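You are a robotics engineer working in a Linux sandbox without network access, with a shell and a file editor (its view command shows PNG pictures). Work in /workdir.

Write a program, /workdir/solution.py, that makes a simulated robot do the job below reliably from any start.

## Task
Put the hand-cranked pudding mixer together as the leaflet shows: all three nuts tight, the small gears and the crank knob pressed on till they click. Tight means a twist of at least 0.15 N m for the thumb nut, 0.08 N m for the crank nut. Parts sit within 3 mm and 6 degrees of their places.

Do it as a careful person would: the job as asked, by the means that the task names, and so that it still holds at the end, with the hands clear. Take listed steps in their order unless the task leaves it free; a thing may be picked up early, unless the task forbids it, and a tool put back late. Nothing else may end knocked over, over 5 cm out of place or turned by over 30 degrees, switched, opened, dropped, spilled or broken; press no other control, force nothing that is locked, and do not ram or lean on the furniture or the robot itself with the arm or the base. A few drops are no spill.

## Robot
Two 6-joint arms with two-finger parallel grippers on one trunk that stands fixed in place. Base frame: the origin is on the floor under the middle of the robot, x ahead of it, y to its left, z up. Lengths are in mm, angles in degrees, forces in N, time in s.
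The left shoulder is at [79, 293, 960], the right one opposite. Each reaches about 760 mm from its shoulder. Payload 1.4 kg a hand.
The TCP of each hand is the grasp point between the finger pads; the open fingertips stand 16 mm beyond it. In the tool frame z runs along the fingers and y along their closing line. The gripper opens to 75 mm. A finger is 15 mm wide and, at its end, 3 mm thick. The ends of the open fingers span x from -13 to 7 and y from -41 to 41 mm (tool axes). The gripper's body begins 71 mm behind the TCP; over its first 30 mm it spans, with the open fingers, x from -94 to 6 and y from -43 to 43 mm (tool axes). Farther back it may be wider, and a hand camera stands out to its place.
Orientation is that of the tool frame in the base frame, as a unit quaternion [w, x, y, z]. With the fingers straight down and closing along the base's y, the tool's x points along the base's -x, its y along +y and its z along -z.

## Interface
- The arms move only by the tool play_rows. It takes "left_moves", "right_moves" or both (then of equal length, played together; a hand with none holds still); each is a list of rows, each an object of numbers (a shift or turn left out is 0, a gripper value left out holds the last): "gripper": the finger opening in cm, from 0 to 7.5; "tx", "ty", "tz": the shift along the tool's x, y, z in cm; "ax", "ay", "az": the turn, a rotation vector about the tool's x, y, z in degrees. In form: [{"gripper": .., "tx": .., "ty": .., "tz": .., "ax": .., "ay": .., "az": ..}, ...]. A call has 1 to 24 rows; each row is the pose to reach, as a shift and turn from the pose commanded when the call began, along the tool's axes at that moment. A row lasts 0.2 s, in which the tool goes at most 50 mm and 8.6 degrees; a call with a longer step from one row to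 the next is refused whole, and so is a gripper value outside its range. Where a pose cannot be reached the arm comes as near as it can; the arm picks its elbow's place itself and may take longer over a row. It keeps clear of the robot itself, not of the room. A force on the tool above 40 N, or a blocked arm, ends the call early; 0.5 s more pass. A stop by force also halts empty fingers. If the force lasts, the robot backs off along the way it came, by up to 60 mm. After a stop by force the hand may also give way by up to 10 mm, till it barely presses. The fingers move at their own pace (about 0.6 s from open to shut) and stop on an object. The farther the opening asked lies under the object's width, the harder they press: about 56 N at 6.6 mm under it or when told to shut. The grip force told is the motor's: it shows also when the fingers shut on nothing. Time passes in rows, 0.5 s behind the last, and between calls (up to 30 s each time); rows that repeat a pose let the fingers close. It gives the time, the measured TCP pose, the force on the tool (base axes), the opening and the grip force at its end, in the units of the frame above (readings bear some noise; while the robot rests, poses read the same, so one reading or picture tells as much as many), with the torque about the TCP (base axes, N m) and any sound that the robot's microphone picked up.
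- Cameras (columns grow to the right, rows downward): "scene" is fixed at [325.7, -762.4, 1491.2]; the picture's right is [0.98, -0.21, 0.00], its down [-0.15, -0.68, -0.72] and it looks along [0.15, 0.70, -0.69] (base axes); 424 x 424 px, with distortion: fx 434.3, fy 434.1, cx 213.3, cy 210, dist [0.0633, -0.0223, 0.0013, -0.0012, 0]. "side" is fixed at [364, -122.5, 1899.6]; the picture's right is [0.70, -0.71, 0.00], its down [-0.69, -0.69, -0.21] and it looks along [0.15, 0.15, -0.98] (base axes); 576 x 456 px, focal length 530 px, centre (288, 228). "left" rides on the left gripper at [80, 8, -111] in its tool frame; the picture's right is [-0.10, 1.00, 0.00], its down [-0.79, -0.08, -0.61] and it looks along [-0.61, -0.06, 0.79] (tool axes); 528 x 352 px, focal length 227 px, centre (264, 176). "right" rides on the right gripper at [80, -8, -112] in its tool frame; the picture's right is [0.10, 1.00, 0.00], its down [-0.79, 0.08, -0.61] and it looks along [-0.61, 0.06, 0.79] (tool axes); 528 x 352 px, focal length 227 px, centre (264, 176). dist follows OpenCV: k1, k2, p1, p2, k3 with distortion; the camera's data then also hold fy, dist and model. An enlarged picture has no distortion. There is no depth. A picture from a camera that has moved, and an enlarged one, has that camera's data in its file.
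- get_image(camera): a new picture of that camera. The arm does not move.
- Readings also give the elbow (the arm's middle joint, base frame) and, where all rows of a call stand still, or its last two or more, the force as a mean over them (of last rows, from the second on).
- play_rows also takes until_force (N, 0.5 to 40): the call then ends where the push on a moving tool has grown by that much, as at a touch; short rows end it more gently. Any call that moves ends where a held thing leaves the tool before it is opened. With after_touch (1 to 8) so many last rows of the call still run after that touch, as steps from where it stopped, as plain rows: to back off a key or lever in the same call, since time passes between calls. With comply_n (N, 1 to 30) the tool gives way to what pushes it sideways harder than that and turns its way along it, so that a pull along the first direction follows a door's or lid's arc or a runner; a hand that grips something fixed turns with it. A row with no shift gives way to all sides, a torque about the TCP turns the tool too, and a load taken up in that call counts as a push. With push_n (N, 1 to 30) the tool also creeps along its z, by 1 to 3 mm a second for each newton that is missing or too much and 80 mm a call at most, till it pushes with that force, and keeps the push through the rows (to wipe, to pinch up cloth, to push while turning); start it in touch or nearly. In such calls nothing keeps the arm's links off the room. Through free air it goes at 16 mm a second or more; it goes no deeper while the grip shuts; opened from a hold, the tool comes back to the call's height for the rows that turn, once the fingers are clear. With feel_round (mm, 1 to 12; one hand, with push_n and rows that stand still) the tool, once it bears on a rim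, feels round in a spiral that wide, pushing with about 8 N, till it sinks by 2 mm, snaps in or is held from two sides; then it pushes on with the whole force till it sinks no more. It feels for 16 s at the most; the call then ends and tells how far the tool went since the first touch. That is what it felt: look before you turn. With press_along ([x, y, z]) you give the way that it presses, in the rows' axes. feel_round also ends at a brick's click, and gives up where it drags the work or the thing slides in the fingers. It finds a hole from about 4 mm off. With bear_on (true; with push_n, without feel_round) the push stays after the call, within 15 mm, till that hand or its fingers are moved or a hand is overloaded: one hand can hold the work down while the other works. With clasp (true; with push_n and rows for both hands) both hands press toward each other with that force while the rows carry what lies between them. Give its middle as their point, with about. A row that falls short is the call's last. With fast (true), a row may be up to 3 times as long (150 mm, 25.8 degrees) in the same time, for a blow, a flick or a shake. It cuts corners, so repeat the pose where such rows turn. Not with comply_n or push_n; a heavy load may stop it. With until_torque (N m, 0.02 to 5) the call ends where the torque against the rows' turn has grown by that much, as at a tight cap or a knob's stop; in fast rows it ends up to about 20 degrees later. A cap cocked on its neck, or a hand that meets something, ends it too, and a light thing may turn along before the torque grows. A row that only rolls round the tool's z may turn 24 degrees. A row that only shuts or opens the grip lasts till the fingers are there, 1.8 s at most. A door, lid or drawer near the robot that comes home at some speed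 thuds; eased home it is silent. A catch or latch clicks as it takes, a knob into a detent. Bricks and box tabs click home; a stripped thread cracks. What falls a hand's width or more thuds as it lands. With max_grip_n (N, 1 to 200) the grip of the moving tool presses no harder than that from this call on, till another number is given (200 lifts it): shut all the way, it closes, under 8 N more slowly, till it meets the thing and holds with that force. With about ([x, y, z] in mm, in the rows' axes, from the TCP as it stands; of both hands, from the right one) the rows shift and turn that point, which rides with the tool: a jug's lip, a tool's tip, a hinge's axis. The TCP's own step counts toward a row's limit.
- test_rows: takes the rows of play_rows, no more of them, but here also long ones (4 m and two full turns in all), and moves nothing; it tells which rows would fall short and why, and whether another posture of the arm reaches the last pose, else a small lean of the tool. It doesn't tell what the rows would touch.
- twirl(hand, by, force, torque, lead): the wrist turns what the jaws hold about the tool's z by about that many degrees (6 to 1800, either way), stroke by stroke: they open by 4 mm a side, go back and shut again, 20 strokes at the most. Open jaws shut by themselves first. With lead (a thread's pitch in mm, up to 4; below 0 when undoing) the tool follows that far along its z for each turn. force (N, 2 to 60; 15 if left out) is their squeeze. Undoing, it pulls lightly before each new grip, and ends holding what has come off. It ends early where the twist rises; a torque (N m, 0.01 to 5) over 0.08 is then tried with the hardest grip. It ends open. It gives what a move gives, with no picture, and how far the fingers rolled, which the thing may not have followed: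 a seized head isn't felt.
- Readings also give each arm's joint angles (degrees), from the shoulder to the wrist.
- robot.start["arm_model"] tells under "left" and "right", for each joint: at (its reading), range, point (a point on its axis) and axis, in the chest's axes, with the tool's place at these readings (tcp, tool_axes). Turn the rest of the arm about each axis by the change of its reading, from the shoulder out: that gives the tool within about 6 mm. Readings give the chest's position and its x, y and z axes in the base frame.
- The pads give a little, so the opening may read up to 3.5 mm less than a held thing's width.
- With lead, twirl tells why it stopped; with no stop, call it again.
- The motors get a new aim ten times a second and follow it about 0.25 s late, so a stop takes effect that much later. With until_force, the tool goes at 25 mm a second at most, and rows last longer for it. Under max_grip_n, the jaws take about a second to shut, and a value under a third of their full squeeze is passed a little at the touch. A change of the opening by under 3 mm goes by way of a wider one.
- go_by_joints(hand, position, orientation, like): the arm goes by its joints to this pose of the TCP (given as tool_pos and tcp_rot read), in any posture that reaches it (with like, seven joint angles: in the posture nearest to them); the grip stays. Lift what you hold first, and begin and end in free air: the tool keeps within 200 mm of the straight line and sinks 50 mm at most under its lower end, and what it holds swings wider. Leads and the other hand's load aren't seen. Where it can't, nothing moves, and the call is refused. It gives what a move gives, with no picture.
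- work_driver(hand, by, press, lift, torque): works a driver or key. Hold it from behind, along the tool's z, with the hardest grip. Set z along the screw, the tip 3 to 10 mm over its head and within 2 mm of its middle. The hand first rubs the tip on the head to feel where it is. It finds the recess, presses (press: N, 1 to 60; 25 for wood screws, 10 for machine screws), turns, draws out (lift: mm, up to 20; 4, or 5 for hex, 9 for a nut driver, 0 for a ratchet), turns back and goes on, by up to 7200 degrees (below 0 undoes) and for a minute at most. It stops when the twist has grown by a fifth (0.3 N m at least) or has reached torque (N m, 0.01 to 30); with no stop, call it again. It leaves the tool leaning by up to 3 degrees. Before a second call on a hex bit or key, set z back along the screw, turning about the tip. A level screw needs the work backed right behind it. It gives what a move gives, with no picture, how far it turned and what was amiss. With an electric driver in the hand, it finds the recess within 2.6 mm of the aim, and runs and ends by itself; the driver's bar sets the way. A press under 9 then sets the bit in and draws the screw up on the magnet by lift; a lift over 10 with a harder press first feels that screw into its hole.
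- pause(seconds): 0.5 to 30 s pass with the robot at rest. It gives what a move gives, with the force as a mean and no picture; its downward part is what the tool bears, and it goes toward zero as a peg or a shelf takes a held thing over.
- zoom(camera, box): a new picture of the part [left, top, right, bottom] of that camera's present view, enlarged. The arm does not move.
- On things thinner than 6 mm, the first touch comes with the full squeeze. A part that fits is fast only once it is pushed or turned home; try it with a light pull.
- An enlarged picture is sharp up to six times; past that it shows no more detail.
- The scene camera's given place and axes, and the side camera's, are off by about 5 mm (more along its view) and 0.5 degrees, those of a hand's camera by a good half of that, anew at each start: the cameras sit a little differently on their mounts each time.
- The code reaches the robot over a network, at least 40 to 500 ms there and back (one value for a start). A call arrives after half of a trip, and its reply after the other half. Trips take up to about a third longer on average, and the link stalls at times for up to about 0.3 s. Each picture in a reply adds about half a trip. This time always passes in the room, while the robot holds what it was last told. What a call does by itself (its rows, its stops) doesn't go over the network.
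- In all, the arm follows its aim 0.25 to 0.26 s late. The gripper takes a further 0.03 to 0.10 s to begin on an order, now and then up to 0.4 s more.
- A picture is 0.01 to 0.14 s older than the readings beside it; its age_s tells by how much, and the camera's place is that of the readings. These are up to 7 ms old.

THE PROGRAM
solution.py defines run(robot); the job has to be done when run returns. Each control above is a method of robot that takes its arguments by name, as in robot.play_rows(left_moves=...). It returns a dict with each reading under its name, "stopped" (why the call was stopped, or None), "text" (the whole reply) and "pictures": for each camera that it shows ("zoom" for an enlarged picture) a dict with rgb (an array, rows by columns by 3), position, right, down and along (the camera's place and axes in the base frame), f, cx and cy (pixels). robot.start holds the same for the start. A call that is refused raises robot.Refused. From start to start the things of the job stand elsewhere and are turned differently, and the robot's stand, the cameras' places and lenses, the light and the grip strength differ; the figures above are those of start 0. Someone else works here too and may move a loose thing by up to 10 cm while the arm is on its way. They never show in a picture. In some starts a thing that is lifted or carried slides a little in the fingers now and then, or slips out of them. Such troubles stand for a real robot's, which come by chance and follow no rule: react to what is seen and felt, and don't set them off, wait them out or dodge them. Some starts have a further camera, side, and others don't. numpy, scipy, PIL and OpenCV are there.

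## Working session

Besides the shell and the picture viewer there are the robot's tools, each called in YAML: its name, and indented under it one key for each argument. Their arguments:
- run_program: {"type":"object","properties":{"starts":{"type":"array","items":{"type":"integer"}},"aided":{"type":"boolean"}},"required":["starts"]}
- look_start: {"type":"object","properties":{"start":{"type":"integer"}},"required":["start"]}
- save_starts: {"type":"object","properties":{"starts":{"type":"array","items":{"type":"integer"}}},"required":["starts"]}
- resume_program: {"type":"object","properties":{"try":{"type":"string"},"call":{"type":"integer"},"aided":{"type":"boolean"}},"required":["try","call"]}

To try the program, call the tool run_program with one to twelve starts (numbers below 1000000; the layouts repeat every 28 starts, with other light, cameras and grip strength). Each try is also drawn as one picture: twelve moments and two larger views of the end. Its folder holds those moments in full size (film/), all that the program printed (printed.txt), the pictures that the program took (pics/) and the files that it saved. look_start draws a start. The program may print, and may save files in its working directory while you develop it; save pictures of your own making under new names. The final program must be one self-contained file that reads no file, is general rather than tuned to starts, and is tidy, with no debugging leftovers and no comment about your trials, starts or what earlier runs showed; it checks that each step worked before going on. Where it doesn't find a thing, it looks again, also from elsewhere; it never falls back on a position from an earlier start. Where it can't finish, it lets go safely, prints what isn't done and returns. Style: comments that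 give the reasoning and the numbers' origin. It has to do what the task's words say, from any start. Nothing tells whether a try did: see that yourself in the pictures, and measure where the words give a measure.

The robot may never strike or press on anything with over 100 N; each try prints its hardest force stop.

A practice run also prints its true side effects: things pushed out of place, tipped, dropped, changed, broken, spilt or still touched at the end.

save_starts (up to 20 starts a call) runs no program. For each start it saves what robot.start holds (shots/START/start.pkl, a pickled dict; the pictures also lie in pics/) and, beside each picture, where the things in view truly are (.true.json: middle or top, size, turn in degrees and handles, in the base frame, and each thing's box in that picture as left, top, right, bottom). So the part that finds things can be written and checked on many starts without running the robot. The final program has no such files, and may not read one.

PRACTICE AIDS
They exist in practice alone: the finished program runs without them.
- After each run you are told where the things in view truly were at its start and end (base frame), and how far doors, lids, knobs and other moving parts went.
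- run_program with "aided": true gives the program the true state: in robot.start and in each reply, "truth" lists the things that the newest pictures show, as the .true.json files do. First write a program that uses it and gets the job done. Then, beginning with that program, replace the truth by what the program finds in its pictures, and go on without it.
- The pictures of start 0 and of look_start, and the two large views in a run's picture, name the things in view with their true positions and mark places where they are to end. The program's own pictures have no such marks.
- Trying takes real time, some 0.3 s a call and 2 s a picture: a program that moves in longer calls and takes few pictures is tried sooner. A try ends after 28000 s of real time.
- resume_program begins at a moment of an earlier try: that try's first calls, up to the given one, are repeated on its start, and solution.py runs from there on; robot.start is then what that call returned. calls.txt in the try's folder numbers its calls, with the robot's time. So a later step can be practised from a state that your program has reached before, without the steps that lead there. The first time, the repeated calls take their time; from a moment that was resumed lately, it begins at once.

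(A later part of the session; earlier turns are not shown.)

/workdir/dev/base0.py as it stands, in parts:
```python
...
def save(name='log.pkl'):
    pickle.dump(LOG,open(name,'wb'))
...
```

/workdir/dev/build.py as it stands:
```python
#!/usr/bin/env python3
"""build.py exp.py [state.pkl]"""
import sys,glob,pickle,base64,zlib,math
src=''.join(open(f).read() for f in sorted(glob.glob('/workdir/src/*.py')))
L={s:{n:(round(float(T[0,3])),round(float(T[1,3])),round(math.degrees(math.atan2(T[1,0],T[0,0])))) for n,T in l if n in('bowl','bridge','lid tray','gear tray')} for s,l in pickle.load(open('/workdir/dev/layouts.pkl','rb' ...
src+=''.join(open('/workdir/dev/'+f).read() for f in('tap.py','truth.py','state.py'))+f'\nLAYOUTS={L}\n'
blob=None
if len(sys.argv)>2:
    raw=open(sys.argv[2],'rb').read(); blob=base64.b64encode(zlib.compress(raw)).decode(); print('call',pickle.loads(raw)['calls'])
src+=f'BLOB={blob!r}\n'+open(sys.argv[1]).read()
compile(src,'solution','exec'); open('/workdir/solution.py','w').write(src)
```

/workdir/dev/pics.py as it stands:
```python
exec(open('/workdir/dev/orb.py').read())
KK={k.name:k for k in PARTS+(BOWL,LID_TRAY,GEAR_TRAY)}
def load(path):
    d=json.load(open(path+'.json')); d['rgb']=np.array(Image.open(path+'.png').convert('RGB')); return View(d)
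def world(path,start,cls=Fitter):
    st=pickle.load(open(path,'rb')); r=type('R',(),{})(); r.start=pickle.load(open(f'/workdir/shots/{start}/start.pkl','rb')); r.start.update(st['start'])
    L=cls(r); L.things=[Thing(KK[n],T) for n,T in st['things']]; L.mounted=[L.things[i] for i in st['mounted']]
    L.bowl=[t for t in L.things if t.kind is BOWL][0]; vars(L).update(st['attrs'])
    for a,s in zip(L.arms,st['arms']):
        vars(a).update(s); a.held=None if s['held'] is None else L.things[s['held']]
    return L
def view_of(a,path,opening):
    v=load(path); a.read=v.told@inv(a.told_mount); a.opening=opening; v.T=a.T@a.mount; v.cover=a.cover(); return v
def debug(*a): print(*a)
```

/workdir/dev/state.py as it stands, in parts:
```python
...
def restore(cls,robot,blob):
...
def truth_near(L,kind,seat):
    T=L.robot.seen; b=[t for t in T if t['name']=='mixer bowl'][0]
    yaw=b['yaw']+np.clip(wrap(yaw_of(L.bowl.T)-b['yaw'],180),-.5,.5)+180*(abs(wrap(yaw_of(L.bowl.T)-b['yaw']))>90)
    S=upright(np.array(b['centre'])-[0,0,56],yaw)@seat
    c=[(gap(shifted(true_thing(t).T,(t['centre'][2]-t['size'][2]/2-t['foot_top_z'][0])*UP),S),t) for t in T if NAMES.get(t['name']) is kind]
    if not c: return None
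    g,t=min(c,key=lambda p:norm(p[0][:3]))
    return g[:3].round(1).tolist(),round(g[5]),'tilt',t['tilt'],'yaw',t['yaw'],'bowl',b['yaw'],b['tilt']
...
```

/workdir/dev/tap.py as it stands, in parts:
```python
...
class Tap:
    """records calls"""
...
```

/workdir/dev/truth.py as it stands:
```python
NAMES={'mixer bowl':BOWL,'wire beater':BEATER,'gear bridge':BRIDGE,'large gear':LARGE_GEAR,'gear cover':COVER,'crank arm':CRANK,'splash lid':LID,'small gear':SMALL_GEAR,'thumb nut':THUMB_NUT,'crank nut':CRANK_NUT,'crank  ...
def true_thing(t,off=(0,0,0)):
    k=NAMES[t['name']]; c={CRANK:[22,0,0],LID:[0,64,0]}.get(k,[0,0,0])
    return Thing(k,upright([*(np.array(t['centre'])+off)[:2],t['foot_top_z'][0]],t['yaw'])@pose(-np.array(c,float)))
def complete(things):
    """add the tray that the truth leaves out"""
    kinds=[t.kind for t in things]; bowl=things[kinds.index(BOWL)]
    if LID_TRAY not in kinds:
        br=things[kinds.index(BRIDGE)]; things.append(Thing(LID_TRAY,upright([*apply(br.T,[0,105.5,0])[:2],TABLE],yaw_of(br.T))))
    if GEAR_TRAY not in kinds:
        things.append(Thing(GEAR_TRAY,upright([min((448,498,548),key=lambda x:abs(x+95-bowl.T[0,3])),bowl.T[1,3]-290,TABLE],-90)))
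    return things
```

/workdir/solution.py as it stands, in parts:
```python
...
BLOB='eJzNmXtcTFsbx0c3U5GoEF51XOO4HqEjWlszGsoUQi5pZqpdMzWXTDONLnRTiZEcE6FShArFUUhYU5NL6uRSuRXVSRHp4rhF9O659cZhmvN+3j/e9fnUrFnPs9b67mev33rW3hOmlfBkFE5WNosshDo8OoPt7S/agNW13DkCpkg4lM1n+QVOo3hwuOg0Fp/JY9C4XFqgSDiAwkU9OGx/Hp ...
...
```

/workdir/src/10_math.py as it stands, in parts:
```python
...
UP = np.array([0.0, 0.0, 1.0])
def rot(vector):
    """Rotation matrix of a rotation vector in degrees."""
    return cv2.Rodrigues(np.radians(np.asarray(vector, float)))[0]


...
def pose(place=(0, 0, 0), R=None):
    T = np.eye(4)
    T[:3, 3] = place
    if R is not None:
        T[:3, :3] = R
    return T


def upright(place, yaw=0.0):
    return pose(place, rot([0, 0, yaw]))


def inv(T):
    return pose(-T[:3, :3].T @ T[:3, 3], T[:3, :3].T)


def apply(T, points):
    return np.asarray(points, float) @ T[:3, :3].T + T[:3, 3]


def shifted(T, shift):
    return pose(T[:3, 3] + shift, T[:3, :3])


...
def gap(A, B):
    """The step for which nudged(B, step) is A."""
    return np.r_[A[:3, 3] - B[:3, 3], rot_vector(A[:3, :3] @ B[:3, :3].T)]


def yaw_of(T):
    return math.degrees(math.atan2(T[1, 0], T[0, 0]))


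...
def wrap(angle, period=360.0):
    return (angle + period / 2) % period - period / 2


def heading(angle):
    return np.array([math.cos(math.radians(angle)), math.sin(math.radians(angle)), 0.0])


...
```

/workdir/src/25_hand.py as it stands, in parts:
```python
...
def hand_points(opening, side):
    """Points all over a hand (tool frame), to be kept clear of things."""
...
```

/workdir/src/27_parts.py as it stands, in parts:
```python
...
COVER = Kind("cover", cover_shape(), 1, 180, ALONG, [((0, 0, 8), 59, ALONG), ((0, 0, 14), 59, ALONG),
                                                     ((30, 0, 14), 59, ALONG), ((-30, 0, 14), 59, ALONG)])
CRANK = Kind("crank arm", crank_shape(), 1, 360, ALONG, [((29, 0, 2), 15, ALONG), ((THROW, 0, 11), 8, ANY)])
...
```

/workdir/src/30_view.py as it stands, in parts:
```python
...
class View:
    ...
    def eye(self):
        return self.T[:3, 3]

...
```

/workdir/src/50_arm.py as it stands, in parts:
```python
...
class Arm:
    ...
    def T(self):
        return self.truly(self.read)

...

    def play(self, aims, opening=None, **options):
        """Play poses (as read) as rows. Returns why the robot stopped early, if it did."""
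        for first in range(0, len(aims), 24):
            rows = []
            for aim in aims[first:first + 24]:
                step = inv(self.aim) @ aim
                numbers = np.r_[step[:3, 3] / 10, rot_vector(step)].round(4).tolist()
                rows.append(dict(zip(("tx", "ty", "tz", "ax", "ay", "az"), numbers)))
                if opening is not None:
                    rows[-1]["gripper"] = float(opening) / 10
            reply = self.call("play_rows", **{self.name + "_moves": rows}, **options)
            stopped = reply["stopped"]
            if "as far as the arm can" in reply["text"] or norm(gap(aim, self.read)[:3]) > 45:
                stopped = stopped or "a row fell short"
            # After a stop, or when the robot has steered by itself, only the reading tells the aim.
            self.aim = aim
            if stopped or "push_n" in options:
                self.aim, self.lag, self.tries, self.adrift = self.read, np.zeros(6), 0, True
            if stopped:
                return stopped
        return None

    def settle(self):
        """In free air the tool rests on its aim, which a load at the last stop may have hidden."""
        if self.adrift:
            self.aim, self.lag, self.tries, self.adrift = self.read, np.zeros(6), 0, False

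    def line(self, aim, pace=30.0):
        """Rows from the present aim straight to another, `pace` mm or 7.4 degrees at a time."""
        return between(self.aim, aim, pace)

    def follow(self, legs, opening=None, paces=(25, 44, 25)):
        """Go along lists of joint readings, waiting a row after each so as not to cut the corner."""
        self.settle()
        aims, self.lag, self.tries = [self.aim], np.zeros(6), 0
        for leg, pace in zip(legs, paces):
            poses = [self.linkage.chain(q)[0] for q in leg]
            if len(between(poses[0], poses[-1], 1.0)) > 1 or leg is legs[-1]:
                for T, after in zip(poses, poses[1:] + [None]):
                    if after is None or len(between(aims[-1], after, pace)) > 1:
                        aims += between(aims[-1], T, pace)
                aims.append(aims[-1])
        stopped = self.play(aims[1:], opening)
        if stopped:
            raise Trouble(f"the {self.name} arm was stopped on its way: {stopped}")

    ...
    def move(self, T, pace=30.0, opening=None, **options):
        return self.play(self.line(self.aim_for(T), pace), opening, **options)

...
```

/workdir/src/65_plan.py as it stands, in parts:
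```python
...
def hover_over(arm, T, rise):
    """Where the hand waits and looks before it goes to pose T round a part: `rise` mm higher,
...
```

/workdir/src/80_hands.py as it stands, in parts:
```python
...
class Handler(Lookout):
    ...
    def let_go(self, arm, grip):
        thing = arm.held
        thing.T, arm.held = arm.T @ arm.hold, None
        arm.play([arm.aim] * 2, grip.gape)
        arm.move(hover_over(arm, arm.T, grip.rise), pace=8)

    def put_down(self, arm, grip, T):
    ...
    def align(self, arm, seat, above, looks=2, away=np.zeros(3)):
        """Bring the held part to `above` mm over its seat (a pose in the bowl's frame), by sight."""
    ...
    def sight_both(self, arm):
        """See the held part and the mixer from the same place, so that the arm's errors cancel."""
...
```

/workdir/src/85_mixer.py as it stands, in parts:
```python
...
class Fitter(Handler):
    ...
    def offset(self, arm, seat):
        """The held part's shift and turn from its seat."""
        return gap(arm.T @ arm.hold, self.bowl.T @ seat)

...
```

View /workdir/runs/027_start2/film.png

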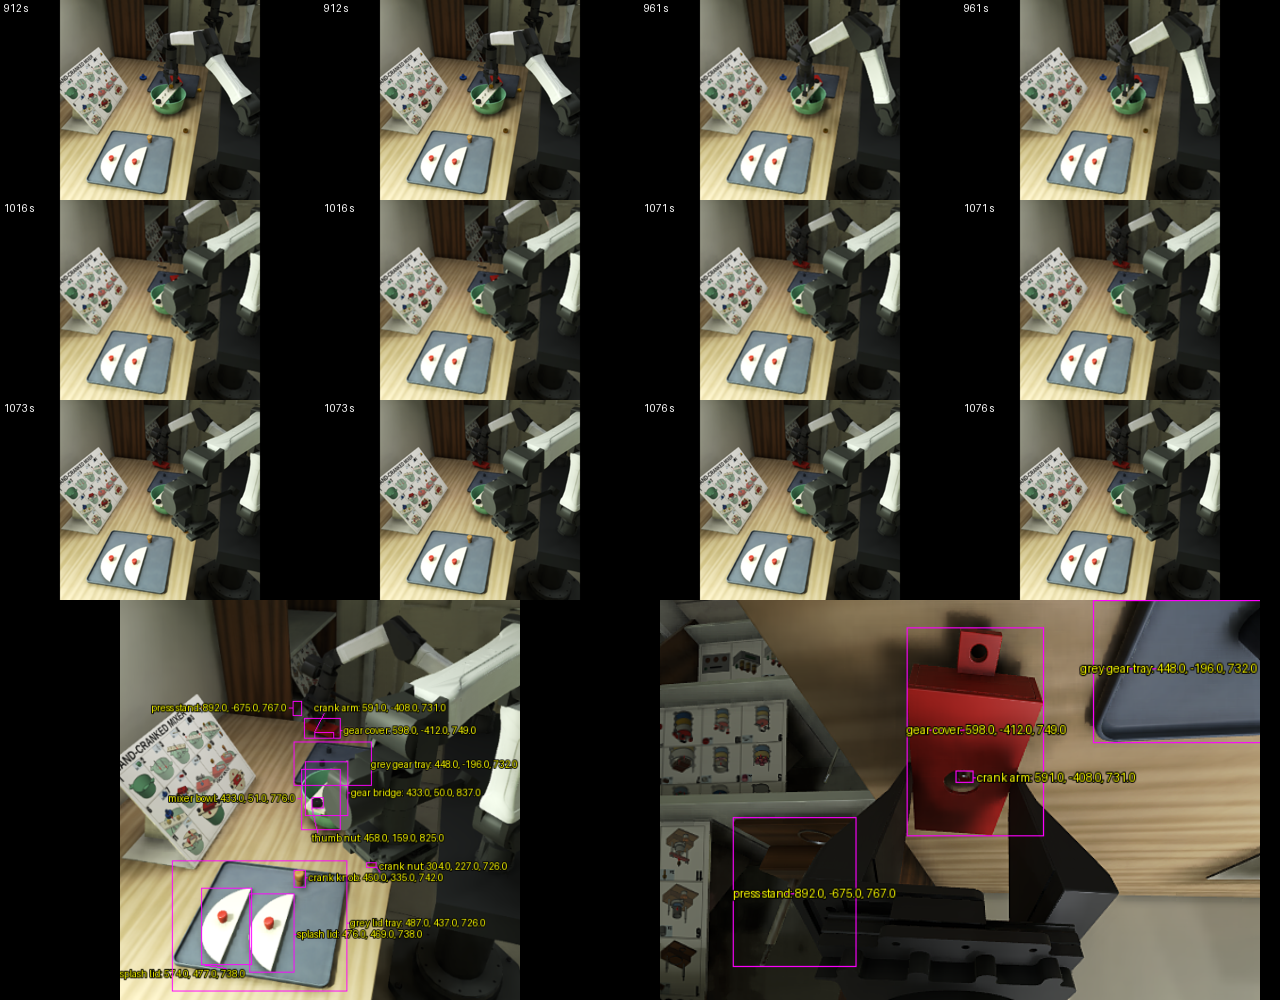

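```bash
cd /workdir; tail -20 runs/027_start2/calls.txt | cut -c1-260; cat runs/027_start2/printed.txt | tail; ls runs/027_start2/pics; grep -n "" runs/026_start2/debug.txt | tail -90 | cut -c1-220
```

```text
623 1054.8 s play_rows
624 1056.8 s play_rows
625 1057.0 s get_image
626 1057.3 s zoom
627 1059.2 s play_rows
628 1060.6 s play_rows
629 1062.1 s play_rows
630 1062.3 s get_image
631 1062.8 s zoom
632 1064.1 s pause
633 1064.3 s get_image
634 1064.6 s get_image
635 1064.9 s zoom
636 1070.6 s play_rows
637 1072.1 s play_rows
638 1072.3 s zoom
639 1072.7 s get_image
640 1074.3 s play_rows
641 1075.9 s play_rows
642 1076.1 s zoom
                                 ~~~~~~~^^^^
  File "solution.py", line 1800, in fetch
    return move.arm, move.grip, self.carry(thing, move, lambda goal: levelled(inv(self.bowl.T) @ goal))
                                ~~~~~~~~~~^^^^^^^^^^^^^^^^^^^^^^^^^^^^^^^^^^^^^^^^^^^^^^^^^^^^^^^^^^^^^
  File "solution.py", line 1679, in carry
    self.pick(thing, move.arm, move.grip)
    ~~~~~~~~~^^^^^^^^^^^^^^^^^^^^^^^^^^^^
  File "solution.py", line 1571, in pick
    raise Trouble(f"the {thing.kind.name} is not where it was")
<run_path>.Trouble: the crank arm is not where it was
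700_zoom.json
700_zoom.png
702_left.json
702_left.png
703_right.json
703_right.png
704_zoom.json
704_zoom.png
708_zoom.json
708_zoom.png
709_scene.json
709_scene.png
712_zoom.json
712_zoom.png
80:held 0.14 [-1.32 -1.4   1.98  1.65 -0.2   0.8 ] 57.9
81:mixer 0.64 [ 0.1  -0.34 -0.94 -0.1   0.05 -0.01] 718.3
82:  at [ 0.52 -0.16 11.33 -0.23  0.02  0.05] true ([1.0, -1.0, -0.5], 0, 'tilt', 0, 'yaw', -103.0, 'bowl', -103.0, 0)
83:  lower -4 [ 0.22 -0.2   7.98  0.27 -0.06  0.08] [-4.6 -4.5 23.6]
84:mixer 0.62 [-0.22  1.63  1.26  0.69 -0.06  0.04] 719.6
85:look cover 0.84 [ 0.19 -0.3  -0.14 -0.33 -0.32 -0.21]
86:END cover [ 0.19 -0.3  -0.14 -0.33 -0.32 -0.21] ([1.0, -1.0, -0.5], 0, 'tilt', 0, 'yaw', -103.0, 'bowl', -103.0, 0)
87:== STATE cover call 631
88:hex -0.08222436158297342
89:FETCH crank arm [ 563. -398.  720.] right 20 1.8
90:look crank arm 0.48 [ 1.79 -1.43 -0.31  0.35  0.48  0.61]
91:down [-1.1   0.11  1.55 -0.01 -0.01  0.24]
92:look crank arm 0.6 [ 0.07  1.14 -0.14  0.03 -0.18  0.23]
93:down [-0.88  0.25  0.29 -0.14  0.14  0.21]
94:shut [ 0.91  0.14  0.55 -0.03 -0.13 -0.12] 24.5 56.9
95:the fingers did not get hold of the crank arm
96:FETCH crank arm [ 565. -398.  720.] right 20 1.8
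97:look crank arm 0.56 [ 3.49 -3.96 -0.51 -0.13  0.12 15.67]
98:down [-0.37  0.28  1.53  0.02  0.25 -0.01]
99:look crank arm 0.67 [-0.17 -0.14  0.57  0.07 -0.07  0.07]
100:shut [ 0.89  0.61 -0.11 -0.06 -0.19  0.16] 25.4 56.8
101:held 0.34 [ 1.06  0.2  -0.15 -0.45 -0.13 -0.13] 25.4
102:== STATE crank_over call 651
103:held 0.51 [ 1.31  0.18 -0.64 -0.84 -0.7  -0.99] 25.4
104:mixer 0.65 [ 0.42 -0.29 -0.72  0.09 -0.5   0.2 ] 718.9
105:align [-0.29  1.27 -3.92  0.94  0.79  1.49] [-8.06  0.06  3.2  -0.13  0.57  2.74]
106:held 0.47 [ 0.05 -0.02 -0.05  0.17  0.09  0.02] 25.4
107:mixer 0.65 [-0.8   0.92  0.43  0.01 -0.06  0.17] 719.3
108:align [ 0.39  1.15 -3.41 -0.13  0.13 -0.07] [-8.09  1.11  1.27 -0.06  0.59  2.87]
109:  lower 2.5 [-0.07  0.36  8.56  0.3  -0.25 -0.23] [ 0.5  0.7 12.6]
110:held 0.47 [-0.13 -0.01  0.15  0.01  0.19 -0.15] 25.4
111:mixer 0.64 [ 0.57 -1.55 -2.09 -0.13  0.18 -0.06] 717.2
112:  at [-1.2   1.78 10.32  0.22 -0.31 -0.03] true ([-1.9, 3.1, 10.0], 8, 'tilt', 1, 'yaw', 85.0, 'bowl', -103.0, 0)
113:STUCK
114:held 0.51 [-0.05  0.02  0.12  0.18  0.51 -0.  ] 25.4
115:mixer 0.66 [ 0.41  1.12  2.16  0.16 -0.18  0.01] 719.4
116:align [-0.33 -0.65 -3.4  -0.83  0.36 -0.24] [-8.02  1.31 -0.35 -0.14  0.6   2.73]
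117:  lower 2.5 [ 0.62 -1.54  8.52  0.33  0.17  0.04] [ 0.7  0.7 11.6]
118:held 0.46 [ 0.04  0.07 -0.25 -0.32 -0.38  0.08] 25.4
119:mixer 0.66 [-1.19 -0.16 -1.7  -0.11  0.17  0.06] 717.7
120:  at [ 0.82 -1.45 10.26  0.86  0.1  -0.01] true ([1.1, -0.9, 10.0], 8, 'tilt', 1, 'yaw', 85.0, 'bowl', -103.0, 0)
121:STUCK
122:held 0.49 [-0.14 -0.05  0.29  0.13  0.11 -0.07] 25.4
123:mixer 0.67 [ 0.83  0.51  1.79  0.13 -0.15 -0.04] 719.5
124:align [-0.67 -0.09 -2.14 -0.19  0.14  0.18] [-7.19  0.96 -0.45 -0.    0.53  2.75]
125:  lower 2.5 [ 0.69  0.16  8.32 -0.05 -0.08  0.2 ] [ 2.   0.7 12.5]
126:held 0.49 [ 0.12  0.02 -0.19 -0.04  0.18  0.03] 25.4
127:mixer 0.64 [-0.43 -0.95 -1.7  -0.15  0.15 -0.03] 717.8
128:  at [ 0.2   0.62 10.24 -0.03 -0.12  0.15] true ([-0.9, 2.1, 10.0], 8, 'tilt', 0, 'yaw', 85.0, 'bowl', -103.0, 0)
129:STUCK
130:held 0.48 [-0.05 -0.01  0.05 -0.   -0.03 -0.02] 25.4
131:mixer 0.65 [ 0.12  1.28  1.52  0.15 -0.16  0.09] 719.3
132:align [-1.35 -0.1  -3.14 -0.4   0.37  0.17] [-7.25  1.39 -0.72 -0.1   0.55  2.91]
133:  lower 2.5 [-1.15 -0.27  8.73 -0.05  0.06  0.23] [ 2.   0.3 11.6]
134:held 0.49 [ 0.07 -0.01 -0.1   0.11  0.09  0.08] 25.4
135:mixer 0.66 [-1.27  0.49 -1.62 -0.17  0.17  0.12] 717.7
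136:  at [-0.58 -1.09 10.2  -0.1  -0.07 -0.06] true ([-1.9, 0.1, 9.0], 8, 'tilt', 0, 'yaw', 85.0, 'bowl', -103.0, 0)
137:STUCK
138:held 0.48 [ 0.06  0.   -0.11 -0.18  0.02 -0.07] 25.4
139:mixer 0.66 [ 0.56  0.12  1.76  0.06 -0.15 -0.09] 719.4
140:align [-0.87  0.87 -0.55 -0.04  0.17  0.24] [-7.09  1.07 -1.21 -0.14  0.47  2.9 ]
141:  lower 2.5 [ 0.34  0.4   8.64  0.33 -0.16  0.01] [ 0.4  1.7 12.1]
142:held 0.48 [ 0.13 -0.03 -0.17  0.12  0.43 -0.03] 25.4
143:mixer 0.64 [ 0.9  -1.61 -1.82 -0.09  0.18 -0.11] 717.6
144:  at [-0.97  1.89 10.5   0.01 -0.25  0.12] true ([-1.9, 3.1, 10.0], 8, 'tilt', 1, 'yaw', 85.0, 'bowl', -103.0, 0)
145:STUCK
146:held 0.49 [-0.15  0.01  0.19  0.02 -0.1  -0.01] 25.4
147:mixer 0.67 [ 0.1   0.61  1.96  0.14 -0.19  0.03] 719.6
148:align [-0.85 -0.23 -2.01 -0.17  0.43 -0.04] [-7.37  1.37 -1.79 -0.12  0.59  2.9 ]
149:  lower 2.5 [-0.38 -0.2   9.06 -0.02  0.07 -0.05] [ 1.5  1.3 10.2]
150:held 0.48 [ 0.05  0.   -0.09  0.07  0.03  0.11] 25.4
151:mixer 0.66 [-0.37 -0.8  -1.3  -0.15  0.13  0.03] 718.3
152:  at [-0.7  -0.42 10.3   0.12 -0.07 -0.25] true ([-1.9, 1.1, 10.0], 8, 'tilt', 1, 'yaw', 85.0, 'bowl', -103.0, 0)
153:STUCK
154:held 0.45 [-0.12  0.04  0.11  0.31 -0.28  1.43] 25.4
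155:mixer 0.68 [ 0.16  1.36  1.01  0.09 -0.11  0.2 ] 719.3
156:align [ 0.42 -0.54 -0.66  0.35  0.2  -1.87] [-7.    1.4  -1.71 -0.14  0.61  2.78]
157:  lower 2.5 [-0.17 -0.76  8.76  0.1  -0.08 -0.35] [-0.5  0.  10.6]
158:held 0.52 [ 0.   -0.03  0.08 -0.36  0.33 -1.52] 25.4
159:mixer 0.66 [-0.13 -1.13 -1.51 -0.08  0.21 -0.19] 717.8
160:  at [-0.85  0.43 10.21 -0.27 -0.28  1.37] true ([-2.5, 2.1, 9.0], 9, 'tilt', 0, 'yaw', 86.0, 'bowl', -103.0, 0)
161:STUCK
162:held 0.49 [-0.06  0.01  0.04 -0.08 -0.1  -0.02] 25.4
163:mixer 0.66 [ 0.79  0.14  1.95  0.14 -0.24 -0.08] 719.7
164:align [-1.3  -0.85 -3.21  0.01  0.4  -0.04] [-7.1   0.97 -2.25 -0.2   0.7   2.79]
165:  lower 2.5 [ 0.62  0.61  8.19  0.3  -0.12  0.01] [-2.2 -1.7 10.4]
166:held 0.48 [ 0.13  0.02 -0.21 -0.09  0.14  0.05] 25.4
167:mixer 0.65 [-1.19  0.19 -1.93 -0.16  0.2   0.07] 717.8
168:  at [ 0.74  0.14 10.23  0.39 -0.2  -0.11] true ([0.1, 1.1, 10.0], 8, 'tilt', 1, 'yaw', 85.0, 'bowl', -103.0, 0)
169:STUCK
```

```bash
cd /workdir; cat dev/mont.py; cd runs/027_start2/pics; python3 - <<'E'
from PIL import Image
fs=['700_zoom','703_right','704_zoom','708_zoom']
im=Image.new('RGB',(1056,704))
for i,f in enumerate(fs): im.paste(Image.open(f+'.png').convert('RGB').resize((528,352)),((i%2)*528,(i//2)*352))
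im.save('/tmp/m.png')
E
cd /workdir; sed -n 55,82p runs/026_start2/debug.txt | cut -c1-200
```

```text
import sys
from PIL import Image, ImageDraw
def mont(files,out,cols=3,size=None):
    ims=[Image.open(f).convert('RGB') if isinstance(f,str) else Image.fromarray(f) for f in files]
    if size: ims=[i.resize((int(i.size[0]*size),int(i.size[1]*size)),Image.LANCZOS) for i in ims]
    w=max(i.size[0] for i in ims); h=max(i.size[1] for i in ims)
    W=Image.new('RGB',(w*min(cols,len(ims)),h*((len(ims)+cols-1)//cols)))
    for k,(i,f) in enumerate(zip(ims,files)):
        if isinstance(f,str): ImageDraw.Draw(i).text((2,2),f.split('/')[-1][:-4],fill='yellow')
        W.paste(i,((k%cols)*w,(k//cols)*h))
    W.save(out)
if __name__=='__main__':
    mont(sys.argv[3:],'/tmp/a.png',int(sys.argv[1]),float(sys.argv[2]))
END large [ 0.48  0.09 -0.7   0.27 -0.41 -0.08] ([0.0, 0.0, 0.0], 0, 'tilt', 0, 'yaw', 17.0, 'bowl', -103.0, 0)
== STATE large call 592
FETCH cover [ 436. -211.  724.] right 20 2.2
look cover 0.92 [ 2.5  -2.68 -1.13  0.06  0.03  0.75]
down [-0.75  0.04  1.14 -0.05 -0.08 -0.04]
look cover 0.91 [-0.21  0.84  0.03  0.03 -0.14  0.17]
down [-1.03  0.27 -0.58 -0.01  0.05 -0.06]
shut [ 0.97  0.27 -0.24 -0.02 -0.2  -0.02] 58.4 56.9
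held 0.13 [-0.72 -1.   -0.56  0.95  0.16  0.87] 59.2
== STATE cover_over call 605
held 0.15 [ 0.38  1.92  0.7  -1.04  2.31 -0.93] 57.9
mixer 0.65 [ 0.41 -0.51 -2.65 -0.01 -0.27  0.13] 718.4
align [-2.74  3.17  3.4   0.31  0.55  0.35] [-7.68  2.65  2.16  0.1   0.26  2.85]
held 0.14 [ 0.64  1.62 -0.06  0.48  2.42 -1.42] 57.9
mixer 0.63 [ 0.15 -0.9  -0.83 -0.18  0.01  0.02] 717.5
align [-2.12  3.43  3.43  0.97  0.61  0.07] [-8.37  3.94  3.86  0.6   0.56  2.98]
  lower 10 [-1.19  2.58 22.22  1.23  0.03  0.07] [-3.5 -2.  24.8]
held 0.11 [-0.01  0.84 -2.03 -0.59  0.73 -0.25] 57.9
mixer 0.64 [-1.09 -1.63 -3.06 -0.24  0.2  -0.  ] 714.5
  at [-0.99  4.01 25.24  1.5  -0.18  0.05] true ([-1.0, 3.0, 13.5], 0, 'tilt', 2, 'yaw', -103.0, 'bowl', -103.0, 0)
STUCK
held 0.13 [-0.8  -1.27  1.05  0.82  0.81  1.05] 57.9
mixer 0.66 [ 1.02  2.2   4.82  0.3  -0.19 -0.09] 719.3
align [  0.67  -0.03 -10.16  -0.21  -0.04   0.21] [-7.88  5.85  4.66  1.22  0.41  3.05]
  lower 10 [ 1.38 -0.52 10.62 -0.3   0.05  0.06] [ 1.6  3.  10.1]
held 0.14 [-1.32 -1.4   1.98  1.65 -0.2   0.8 ] 57.9
mixer 0.64 [ 0.1  -0.34 -0.94 -0.1   0.05 -0.01] 718.3
  at [ 0.52 -0.16 11.33 -0.23  0.02  0.05] true ([1.0, -1.0, -0.5], 0, 'tilt', 0, 'yaw', -103.0, 'bowl', -103.0, 0)
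```

View /tmp/m.png

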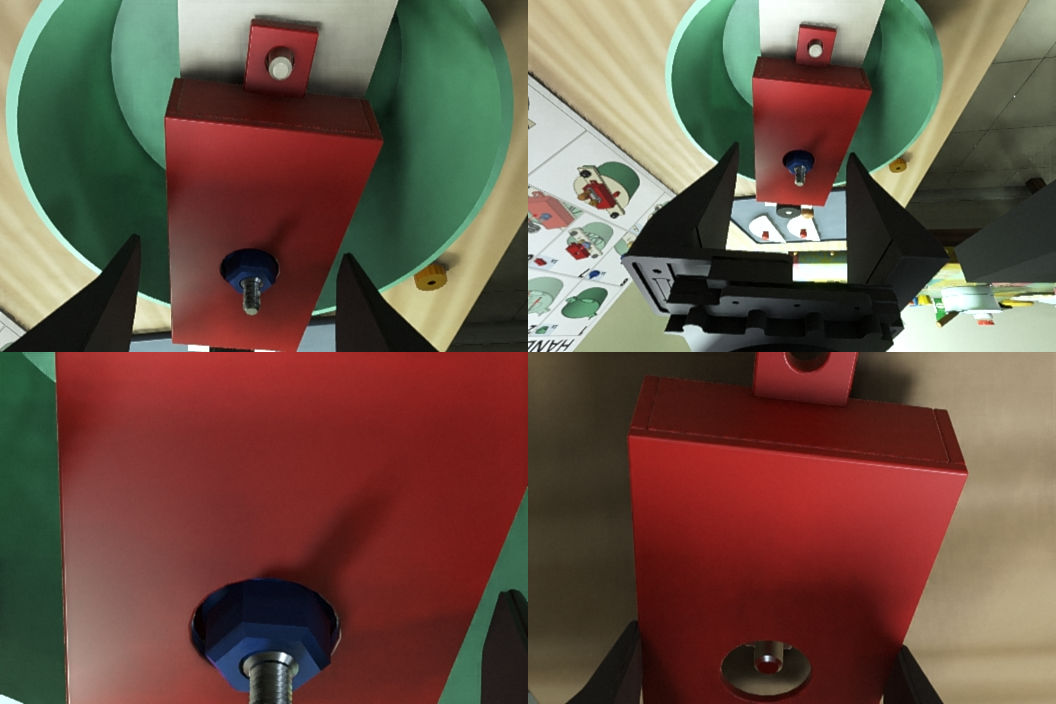

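```bash
cd /workdir; cat dev/lib.py; cat dev/orb.py | head -12; cat > /tmp/t.py <<'E'
exec(open('/workdir/dev/pics.py').read())
L=world('/workdir/runs/026_start2/state_cover.pkl',2); a=L.arms[1]
v=view_of(a,'/workdir/runs/027_start2/pics/703_right',73)
cov=[t for t in L.mounted if t.kind is COVER][0]
print(inv(cov.T)@a.T); print(apply(inv(cov.T)@a.T,hand_points(73,-1))[:,2].min())
print('aim-read',gap(a.aim,a.read))
E
python3 /tmp/t.py; sed -n 620,640p runs/027_start2/calls.txt | cut -c1-200
```

```text
import glob, pickle, json, sys, os
_src=''.join(open(f).read() for f in sorted(glob.glob('/workdir/src/*.py')))
exec(compile(_src,'src','exec'))
from PIL import Image, ImageDraw
sys.path.insert(0,'/workdir/dev')
from mont import mont
def draw(view,items,up=1,things=(),gain=1.0):
    im=np.clip(view.rgb*float(gain),0,255).astype(np.uint8)
    im=cv2.resize(im,None,fx=up,fy=up,interpolation=cv2.INTER_CUBIC)
    for k,(shape,T) in enumerate(items):
        p,t,w=view.outline(shape,T,list(things)+[i for j,i in enumerate(items) if j!=k])
        if len(p)==0: continue
        for u in (view.pixels(apply(T,p))+.5)*up-.5:
            cv2.circle(im,(int(round(u[0]*16)),int(round(u[1]*16))),8*(up>1)+4,[(255,0,255),(255,255,0),(0,255,255)][k%3],-1,cv2.LINE_AA,4)
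    return im
def quat_pose(p,q): return pose(p,Rotation.from_quat([q[1],q[2],q[3],q[0]]).as_matrix())
def topview(view,T,z,ext,res,gain=1.):
    xs=np.arange(ext[0],ext[1],res); ys=np.arange(ext[3],ext[2],-res)
    X,Y=np.meshgrid(xs,ys); P=apply(T,np.stack([X,Y,0*X+z],-1))
    return np.clip(sample(view.rgb,view.pixels(P))*float(gain),0,255).astype(np.uint8)
exec(open('/workdir/dev/lib.py').read()); exec(open('/workdir/dev/ba.py').read())
np.set_printoptions(suppress=True,linewidth=250,precision=2)
def orbits(name,runs=None):
    """[(truth pose, [views])]"""
    res=[]
    for f in sorted(glob.glob('/workdir/runs/*/out.pkl')):
        if runs and not any(r in f for r in runs): continue
        out=pickle.load(open(f,'rb'))
        if not isinstance(out,dict) or 'off' not in out: continue
        O=[o for o in out['orbit'] if o[2]['name']==name]
        if not O: continue
        t=O[0][2]; T=upright([*(np.array(t['centre'])+out['off'])[:2],t['foot_top_z'][0]],t['yaw'])
[[ 0.95 -0.   -0.31  8.1 ]
 [-0.   -1.   -0.01  3.22]
 [-0.31  0.01 -0.95 40.57]
 [ 0.    0.    0.    1.  ]]
23.063496173103275
aim-read [ 5.1  -3.63  0.31 -0.46 -0.42 -2.78]
620 1052.6 s play_rows
621 1052.8 s get_image
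622 1053.1 s zoom
623 1054.8 s play_rows
624 1056.8 s play_rows
625 1057.0 s get_image
626 1057.3 s zoom
627 1059.2 s play_rows
628 1060.6 s play_rows
629 1062.1 s play_rows
630 1062.3 s get_image
631 1062.8 s zoom
632 1064.1 s pause
633 1064.3 s get_image
634 1064.6 s get_image
635 1064.9 s zoom
636 1070.6 s play_rows
637 1072.1 s play_rows
638 1072.3 s zoom
639 1072.7 s get_image
640 1074.3 s play_rows
```

```bash
cd /workdir; python3 - <<'E'
import re
p='src/50_arm.py'; s=open(p).read()
s=s.replace('''    def play(self, aims, opening=None, **options):
        """Play poses (as read) as rows. Returns why the robot stopped early, if it did."""
''','''    def play(self, aims, opening=None, after=0, **options):
        """Play poses (as read) as rows, with that opening `after` so many of them. Returns why the
        robot stopped early, if it did."""
''')
s=s.replace('''                if opening is not None:
                    rows[-1]''','''                if opening is not None and first + len(rows) > after:
                    rows[-1]''')
s=s.replace('''        """Go along lists of joint readings, waiting a row after each so as not to cut the corner."""
        self.settle()
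        aims, self.lag, self.tries = [self.aim], np.zeros(6), 0
''','''        """Go along lists of joint readings, waiting a row after each so as not to cut the corner.
        The fingers move only once the first leg has taken them clear."""
        self.settle()
        aims, self.lag, self.tries, ends = [self.aim], np.zeros(6), 0, []
''')
s=s.replace('''                aims.append(aims[-1])
        stopped = self.play(aims[1:], opening)''','''                aims.append(aims[-1])
            ends.append(len(aims) - 1)
        stopped = self.play(aims[1:], opening, ends[0])''')
open(p,'w').write(s)
p='src/80_hands.py'; s=open(p).read()
s=s.replace('''        arm.play([arm.aim] * 2, grip.gape)
        arm.move(hover_over(arm, arm.T, grip.rise), pace=8)''','''        arm.play([arm.aim] * 2, grip.gape)
        arm.settle()
        arm.move(hover_over(arm, arm.T, grip.rise), pace=8)''')
open(p,'w').write(s)
E
python3 dev/build.py dev/e3.py runs/026_start2/state_cover.pkl
```

```text
call 631
```

resume_program:
  try: "026_start2"
  call: 631
  aided: true

```text
start 2: the program crashed; ended at 1167 s after 91 calls; force stops 0; side effects: hw crank is still touched; picture: runs/028_start2/film.png
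truly, at the start (base frame, mm): mixer bowl middle [549.0, 99.0, 776.0], turned -90.0 degrees; wire beater middle [616.0, -82.0, 772.0], turned -59.0 degrees; wire beater middle [322.0, -326.0, 776.0], turned -131.0 degrees; gear bridge middle [382.0, 428.0, 751.0], turned -85.0 degrees; large gear middle [673.0, -215.0, 737.0], turned -26.0 degrees; gear cover middle [442.0, -217.0, 735.0], turned 117.0 degrees; crank arm middle [591.0, -408.0, 731.0], turned -11.0 degrees; splash lid middle [476.0, 469.0, 738.0], turned -85.0 degrees; splash lid middle [574.0, 477.0, 738.0], turned -85.0 degrees; small gear middle [280.0, -150.0, 728.0], turned 27.0 degrees; small gear middle [375.0, 66.0, 728.0], turned -178.0 degrees; thumb nut middle [570.0, -307.0, 731.0], turned -76.0 degrees; thumb nut middle [308.0, -41.0, 727.0], turned 119.0 degrees; crank nut middle [304.0, 227.0, 726.0], turned 118.0 degrees; crank knob middle [383.0, 146.0, 738.0], turned -130.0 degrees; grey gear tray middle [448.0, -196.0, 732.0], turned -90.0 degrees
truly, at the end (base frame, mm): mixer bowl middle [433.0, 51.0, 776.0], turned -103.0 degrees; gear bridge middle [433.0, 51.0, 837.0], turned -103.0 degrees; large gear middle [434.0, 51.0, 835.0], turned 16.0 degrees; gear cover middle [434.0, 50.0, 835.0], turned -104.0 degrees; crank arm middle [440.0, 74.0, 869.0], turned 76.0 degrees; splash lid middle [476.0, 469.0, 738.0], turned -85.0 degrees; splash lid middle [574.0, 477.0, 738.0], turned -85.0 degrees; thumb nut middle [458.0, 159.0, 825.0], turned 157.0 degrees; crank nut middle [304.0, 227.0, 726.0], turned 118.0 degrees; crank knob middle [450.0, 335.0, 742.0], turned -40.0 degrees; grey gear tray middle [448.0, -196.0, 732.0], turned -90.0 degrees; mixer leaflet middle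 [812.0, 146.0, 853.0], turned -87.0 degrees; grey lid tray middle [487.0, 437.0, 726.0], turned -85.0 degrees
Traceback (most recent call last):
  File "solution.py", line 2014, in run
    cr,cs=step(L,CRANK,[upright([0,0,122.5],yaw)],9.5,21,'crank')
          ~~~~^^^^^^^^^^^^^^^^^^^^^^^^^^^^^^^^^^^^^^^^^^^^^^^^^^^
  File "solution.py", line 2004, in step
    L.insert(arm,seat,entry,away)
    ~~~~~~~~^^^^^^^^^^^^^^^^^^^^^
  File "solution.py", line 1827, in insert
    raise Trouble(f"the {arm.held.kind.name} does not go on")
<run_path>.Trouble: the crank arm does not go on
```

```bash
cd /workdir; d=$(ls -d runs/* | tail -1); echo $d; cut -c1-190 $d/debug.txt | grep -v "^mixer\|^align" | head -150
```

```text
runs/028_start2
hex 0.6350623366707234 [-1.01  0.43  0.66 -0.57  0.13 -0.09] ([1.0, 0.0, 0.0], 120, 'tilt', 0, 'yaw', 17.0, 'bowl', -103.0, 0)
hex -0.17354950406462422
FETCH crank arm [ 563. -398.  720.] right 20 1.8
look crank arm 0.5 [ 2.13 -0.89 -1.03 -0.79  0.2   0.35]
down [-1.06 -0.07  1.44 -0.19 -0.12 -0.03]
look crank arm 0.54 [ 0.22  0.95 -0.09  0.03  0.38 -0.14]
down [ 0.9  -0.49  1.02 -0.1  -0.13  0.25]
shut [ 1.69 -0.68  0.43  0.14 -0.26  0.17] 14.7 56.8
held 0.56 [-0.48  0.37  0.01 -0.89 -0.09  0.73] 14.7
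== STATE crank_over call 646
held 0.72 [-0.03 -0.03  0.1  -0.77 -0.07 -0.28] 14.7
held 0.72 [ 0.06 -0.03 -0.12  0.07  0.08 -0.07] 14.7
  lower 2.5 [ 0.04  1.01  6.88  0.36 -0.09  0.15] [-4.8 -5.1  4. ]
held 0.72 [ 0.06 -0.05 -0.11  0.07  0.06 -0.15] 14.7
  at [-0.6   0.82  6.92  0.31 -0.12  0.23] true ([1.1, 1.6, 8.0], 0, 'tilt', 1, 'yaw', 77.0, 'bowl', -103.0, 0)
STUCK
held 0.72 [ 0.   -0.    0.02 -0.08 -0.06  0.01] 14.7
  lower 2.5 [-1.34 -0.81  8.44  0.13  0.03 -0.03] [-2.7 -3.1  6.8]
held 0.73 [ 0.01 -0.   -0.11 -0.04  0.14  0.01] 14.7
  at [-1.96 -0.63  8.61  0.04  0.08 -0.05] true ([-1.3, -0.3, 10.0], -1, 'tilt', 1, 'yaw', 76.0, 'bowl', -103.0, 0)
STUCK
held 0.72 [-0.09  0.01  0.15 -0.02 -0.04  0.04] 14.7
  lower 2.5 [-0.92 -1.34  8.62  0.21 -0.04 -0.17] [2.6 2.5 8.8]
held 0.72 [ 0.13 -0.03 -0.31  0.09  0.23 -0.12] 14.7
  at [-1.21 -1.5   8.69 -0.03 -0.14 -0.04] true ([-0.3, -0.3, 10.0], -1, 'tilt', 1, 'yaw', 76.0, 'bowl', -103.0, 0)
STUCK
held 0.72 [-0.08  0.02  0.11 -0.1  -0.04  0.08] 14.7
  lower 2.5 [ 1.56  0.86  9.02  0.14 -0.18 -0.06] [3.3 3.3 8.2]
held 0.73 [ 0.03 -0.02 -0.18 -0.01  0.2  -0.01] 14.7
  at [ 0.76  0.89  9.   -0.11 -0.05 -0.02] true ([1.7, 1.7, 10.0], -1, 'tilt', 1, 'yaw', 76.0, 'bowl', -103.0, 0)
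STUCK
held 0.73 [-0.05  0.01  0.04 -0.06  0.01 -0.  ] 14.7
  lower 2.5 [ 0.21  0.08  8.88  0.12 -0.11  0.05] [-0.6 -0.4  6. ]
held 0.75 [-0.01  0.   -0.05  0.02  0.12 -0.05] 14.7
  at [-0.53  0.57  8.71 -0.02 -0.13 -0.04] true ([0.7, 0.7, 10.0], -1, 'tilt', 1, 'yaw', 76.0, 'bowl', -103.0, 0)
STUCK
held 0.73 [-0.05  0.02  0.09 -0.1  -0.06  0.1 ] 14.7
  lower 2.5 [ 0.34 -0.06  8.1   0.31 -0.26 -0.08] [1.  2.1 9.3]
held 0.73 [ 0.05 -0.   -0.14  0.04  0.14 -0.02] 14.7
  at [-0.29 -0.06  8.49  0.17 -0.26 -0.13] true ([0.7, 0.7, 10.0], -1, 'tilt', 1, 'yaw', 76.0, 'bowl', -103.0, 0)
STUCK
held 0.72 [-0.07  0.    0.08 -0.01 -0.05  0.05] 14.7
  lower 2.5 [ 0.08  0.94  7.06  0.62 -0.25 -0.03] [1.7 2.3 6.9]
held 0.73 [ 0.03 -0.01 -0.04 -0.01  0.03 -0.05] 14.7
  at [-0.6   1.02  6.85  0.51 -0.18 -0.01] true ([0.7, 1.7, 8.0], -1, 'tilt', 1, 'yaw', 76.0, 'bowl', -103.0, 0)
STUCK
held 0.72 [-0.01 -0.    0.04 -0.02 -0.06  0.01] 14.7
  lower 2.5 [-0.52 -0.54  8.29  0.34 -0.03 -0.03] [ 2.9  3.5 10.5]
held 0.73 [ 0.01  0.01 -0.1   0.02  0.12 -0.01] 14.7
  at [-1.03 -0.34  8.33  0.16  0.03 -0.  ] true ([-0.3, 0.7, 10.0], -1, 'tilt', 1, 'yaw', 76.0, 'bowl', -103.0, 0)
STUCK
```

```bash
cd /workdir; ls runs/028_start2/pics | tr '\n' ' '; cd runs/028_start2/pics; python3 ../../../dev/mont.py 2 1.0 $(ls *zoom.png | sed -n '2p;7p;8p;10p;$p;3p')
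```

```text
701_zoom.json 701_zoom.png 703_left.json 703_left.png 704_right.json 704_right.png 705_zoom.json 705_zoom.png 708_zoom.json 708_zoom.png 711_zoom.json 711_zoom.png 715_zoom.json 715_zoom.png 719_right.json 719_right.png 720_zoom.json 720_zoom.png 723_right.json 723_right.png 724_zoom.json 724_zoom.png 727_right.json 727_right.png 728_zoom.json 728_zoom.png 732_right.json 732_right.png 733_zoom.json 733_zoom.png 736_right.json 736_right.png 737_zoom.json 737_zoom.png 741_right.json 741_right.png 742_zoom.json 742_zoom.png 745_right.json 745_right.png 746_zoom.json 746_zoom.png 751_right.json 751_right.png 752_zoom.json 752_zoom.png 755_right.json 755_right.png 756_zoom.json 756_zoom.png 760_right.json 760_right.png 761_zoom.json 761_zoom.png 764_right.json 764_right.png 765_zoom.json 765_zoom.png 769_right.json 769_right.png 770_zoom.json 770_zoom.png 773_right.json 773_right.png 774_zoom.json 774_zoom.png 778_right.json 778_right.png 779_zoom.json 779_zoom.png 782_right.json 782_right.png 783_zoom.json 783_zoom.png 787_right.json 787_right.png 788_zoom.json 788_zoom.png 791_right.json 791_right.png 792_zoom.json 792_zoom.png 
```

View /tmp/a.png

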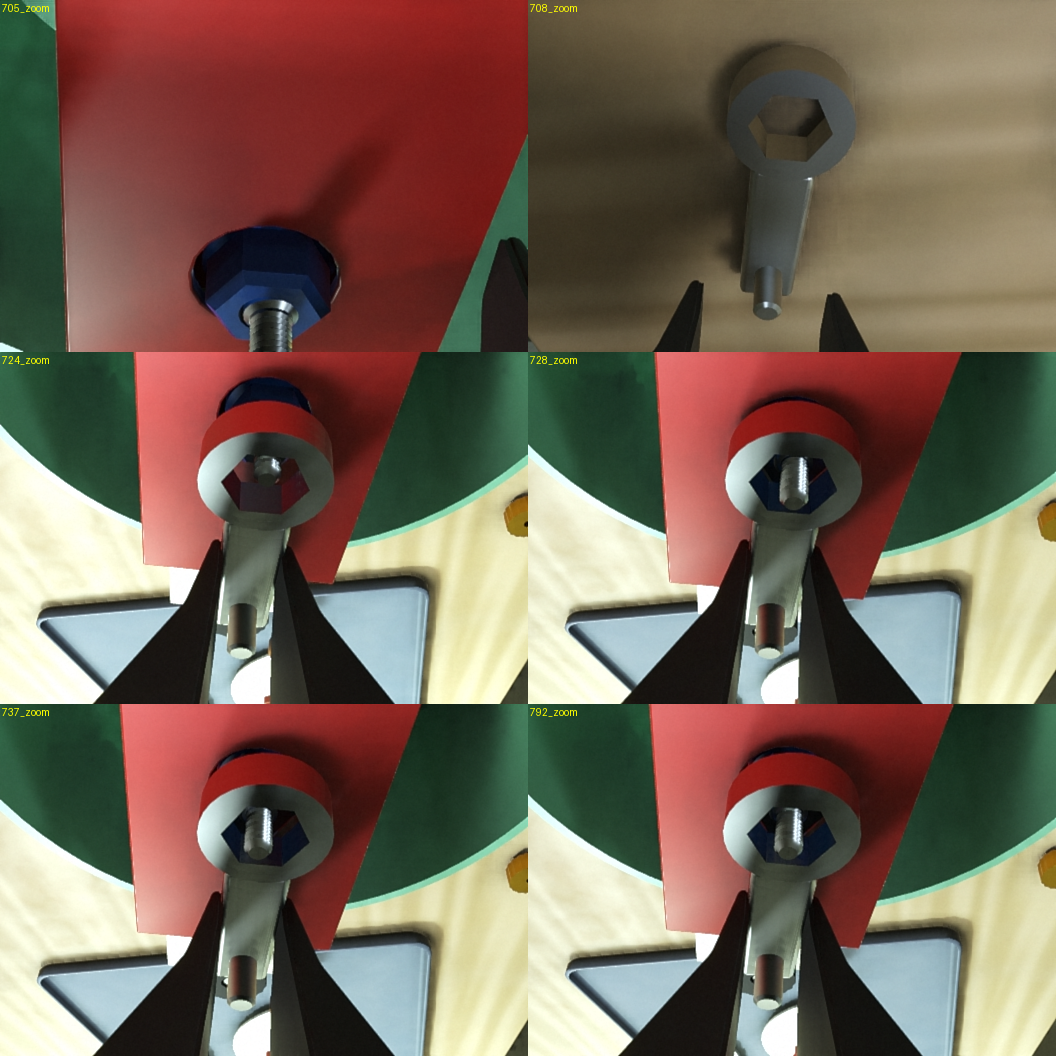

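```bash
cd /workdir; cat > dev/e4.py <<'E'
def run(robot):
    robot=Tap(robot); L=restore(Fitter,robot,BLOB); arm=L.arms[1]
    seat=upright([0,0,122.5],180 if abs(wrap(yaw_of(inv(L.bowl.T)@arm.T@arm.hold)))>90 else 0); entry=9.5
    rng=np.random.default_rng(1)
    for trial in range(6):
        err=np.r_[rng.normal(0,0.8,2),0]; dy=rng.normal(0,1.5)
        low=heading(150 if trial%2 else 210); debug('TRIAL',trial,err,dy)
        def part(out,above,tilt): return seat@upright(err,dy)@pose(out*low+above*UP,rot(tilt*np.cross(UP,low)))
        def to(out,above,tilt,pace=2):
            arm.move(L.bowl.T@part(out,above,tilt)@inv(arm.hold),pace); debug('  to',out,above,tilt,gap(inv(L.bowl.T@seat)@arm.T@arm.hold,np.eye(4)),arm.force)
        L.align(arm,part(2.5,0,8),entry+6,1)
        to(2.5,entry-6,8); to(-4,entry-6,8,1.5); to(-4,entry-6,4); to(-4,entry-6,0); to(-1,-3,0); to(0,-6,0)
        L.sight_both(arm); debug('  at',L.offset(arm,seat),truth_near(L,CRANK,seat))
        arm.play(arm.line(shifted(arm.aim,24*UP),3))
E
python3 dev/build.py dev/e4.py runs/028_start2/state_crank_over.pkl
```

```text
call 646
```

resume_program:
  try: "028_start2"
  call: 646
  aided: true

```text
start 2: the program ran to its end; ended at 1194 s after 87 calls; force stops 0; side effects: hw crank is still touched; picture: runs/029_start2/film.png
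truly, at the start (base frame, mm): mixer bowl middle [549.0, 99.0, 776.0], turned -90.0 degrees; wire beater middle [616.0, -82.0, 772.0], turned -59.0 degrees; wire beater middle [322.0, -326.0, 776.0], turned -131.0 degrees; gear bridge middle [382.0, 428.0, 751.0], turned -85.0 degrees; large gear middle [673.0, -215.0, 737.0], turned -26.0 degrees; gear cover middle [442.0, -217.0, 735.0], turned 117.0 degrees; crank arm middle [591.0, -408.0, 731.0], turned -11.0 degrees; splash lid middle [476.0, 469.0, 738.0], turned -85.0 degrees; splash lid middle [574.0, 477.0, 738.0], turned -85.0 degrees; small gear middle [280.0, -150.0, 728.0], turned 27.0 degrees; small gear middle [375.0, 66.0, 728.0], turned -178.0 degrees; thumb nut middle [570.0, -307.0, 731.0], turned -76.0 degrees; thumb nut middle [308.0, -41.0, 727.0], turned 119.0 degrees; crank nut middle [304.0, 227.0, 726.0], turned 118.0 degrees; crank knob middle [383.0, 146.0, 738.0], turned -130.0 degrees; grey gear tray middle [448.0, -196.0, 732.0], turned -90.0 degrees
truly, at the end (base frame, mm): mixer bowl middle [434.0, 52.0, 776.0], turned -103.0 degrees; gear bridge middle [434.0, 51.0, 837.0], turned -103.0 degrees; large gear middle [434.0, 52.0, 835.0], turned 17.0 degrees; gear cover middle [434.0, 50.0, 835.0], turned -104.0 degrees; crank arm middle [439.0, 75.0, 872.0], turned 77.0 degrees; splash lid middle [476.0, 469.0, 738.0], turned -85.0 degrees; splash lid middle [574.0, 477.0, 738.0], turned -85.0 degrees; thumb nut middle [459.0, 160.0, 825.0], turned 157.0 degrees; crank nut middle [304.0, 227.0, 726.0], turned 118.0 degrees; crank knob middle [450.0, 335.0, 742.0], turned -40.0 degrees; grey gear tray middle [448.0, -196.0, 732.0], turned -90.0 degrees; mixer leaflet middle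 [812.0, 146.0, 853.0], turned -87.0 degrees; grey lid tray middle [487.0, 437.0, 726.0], turned -85.0 degrees
```

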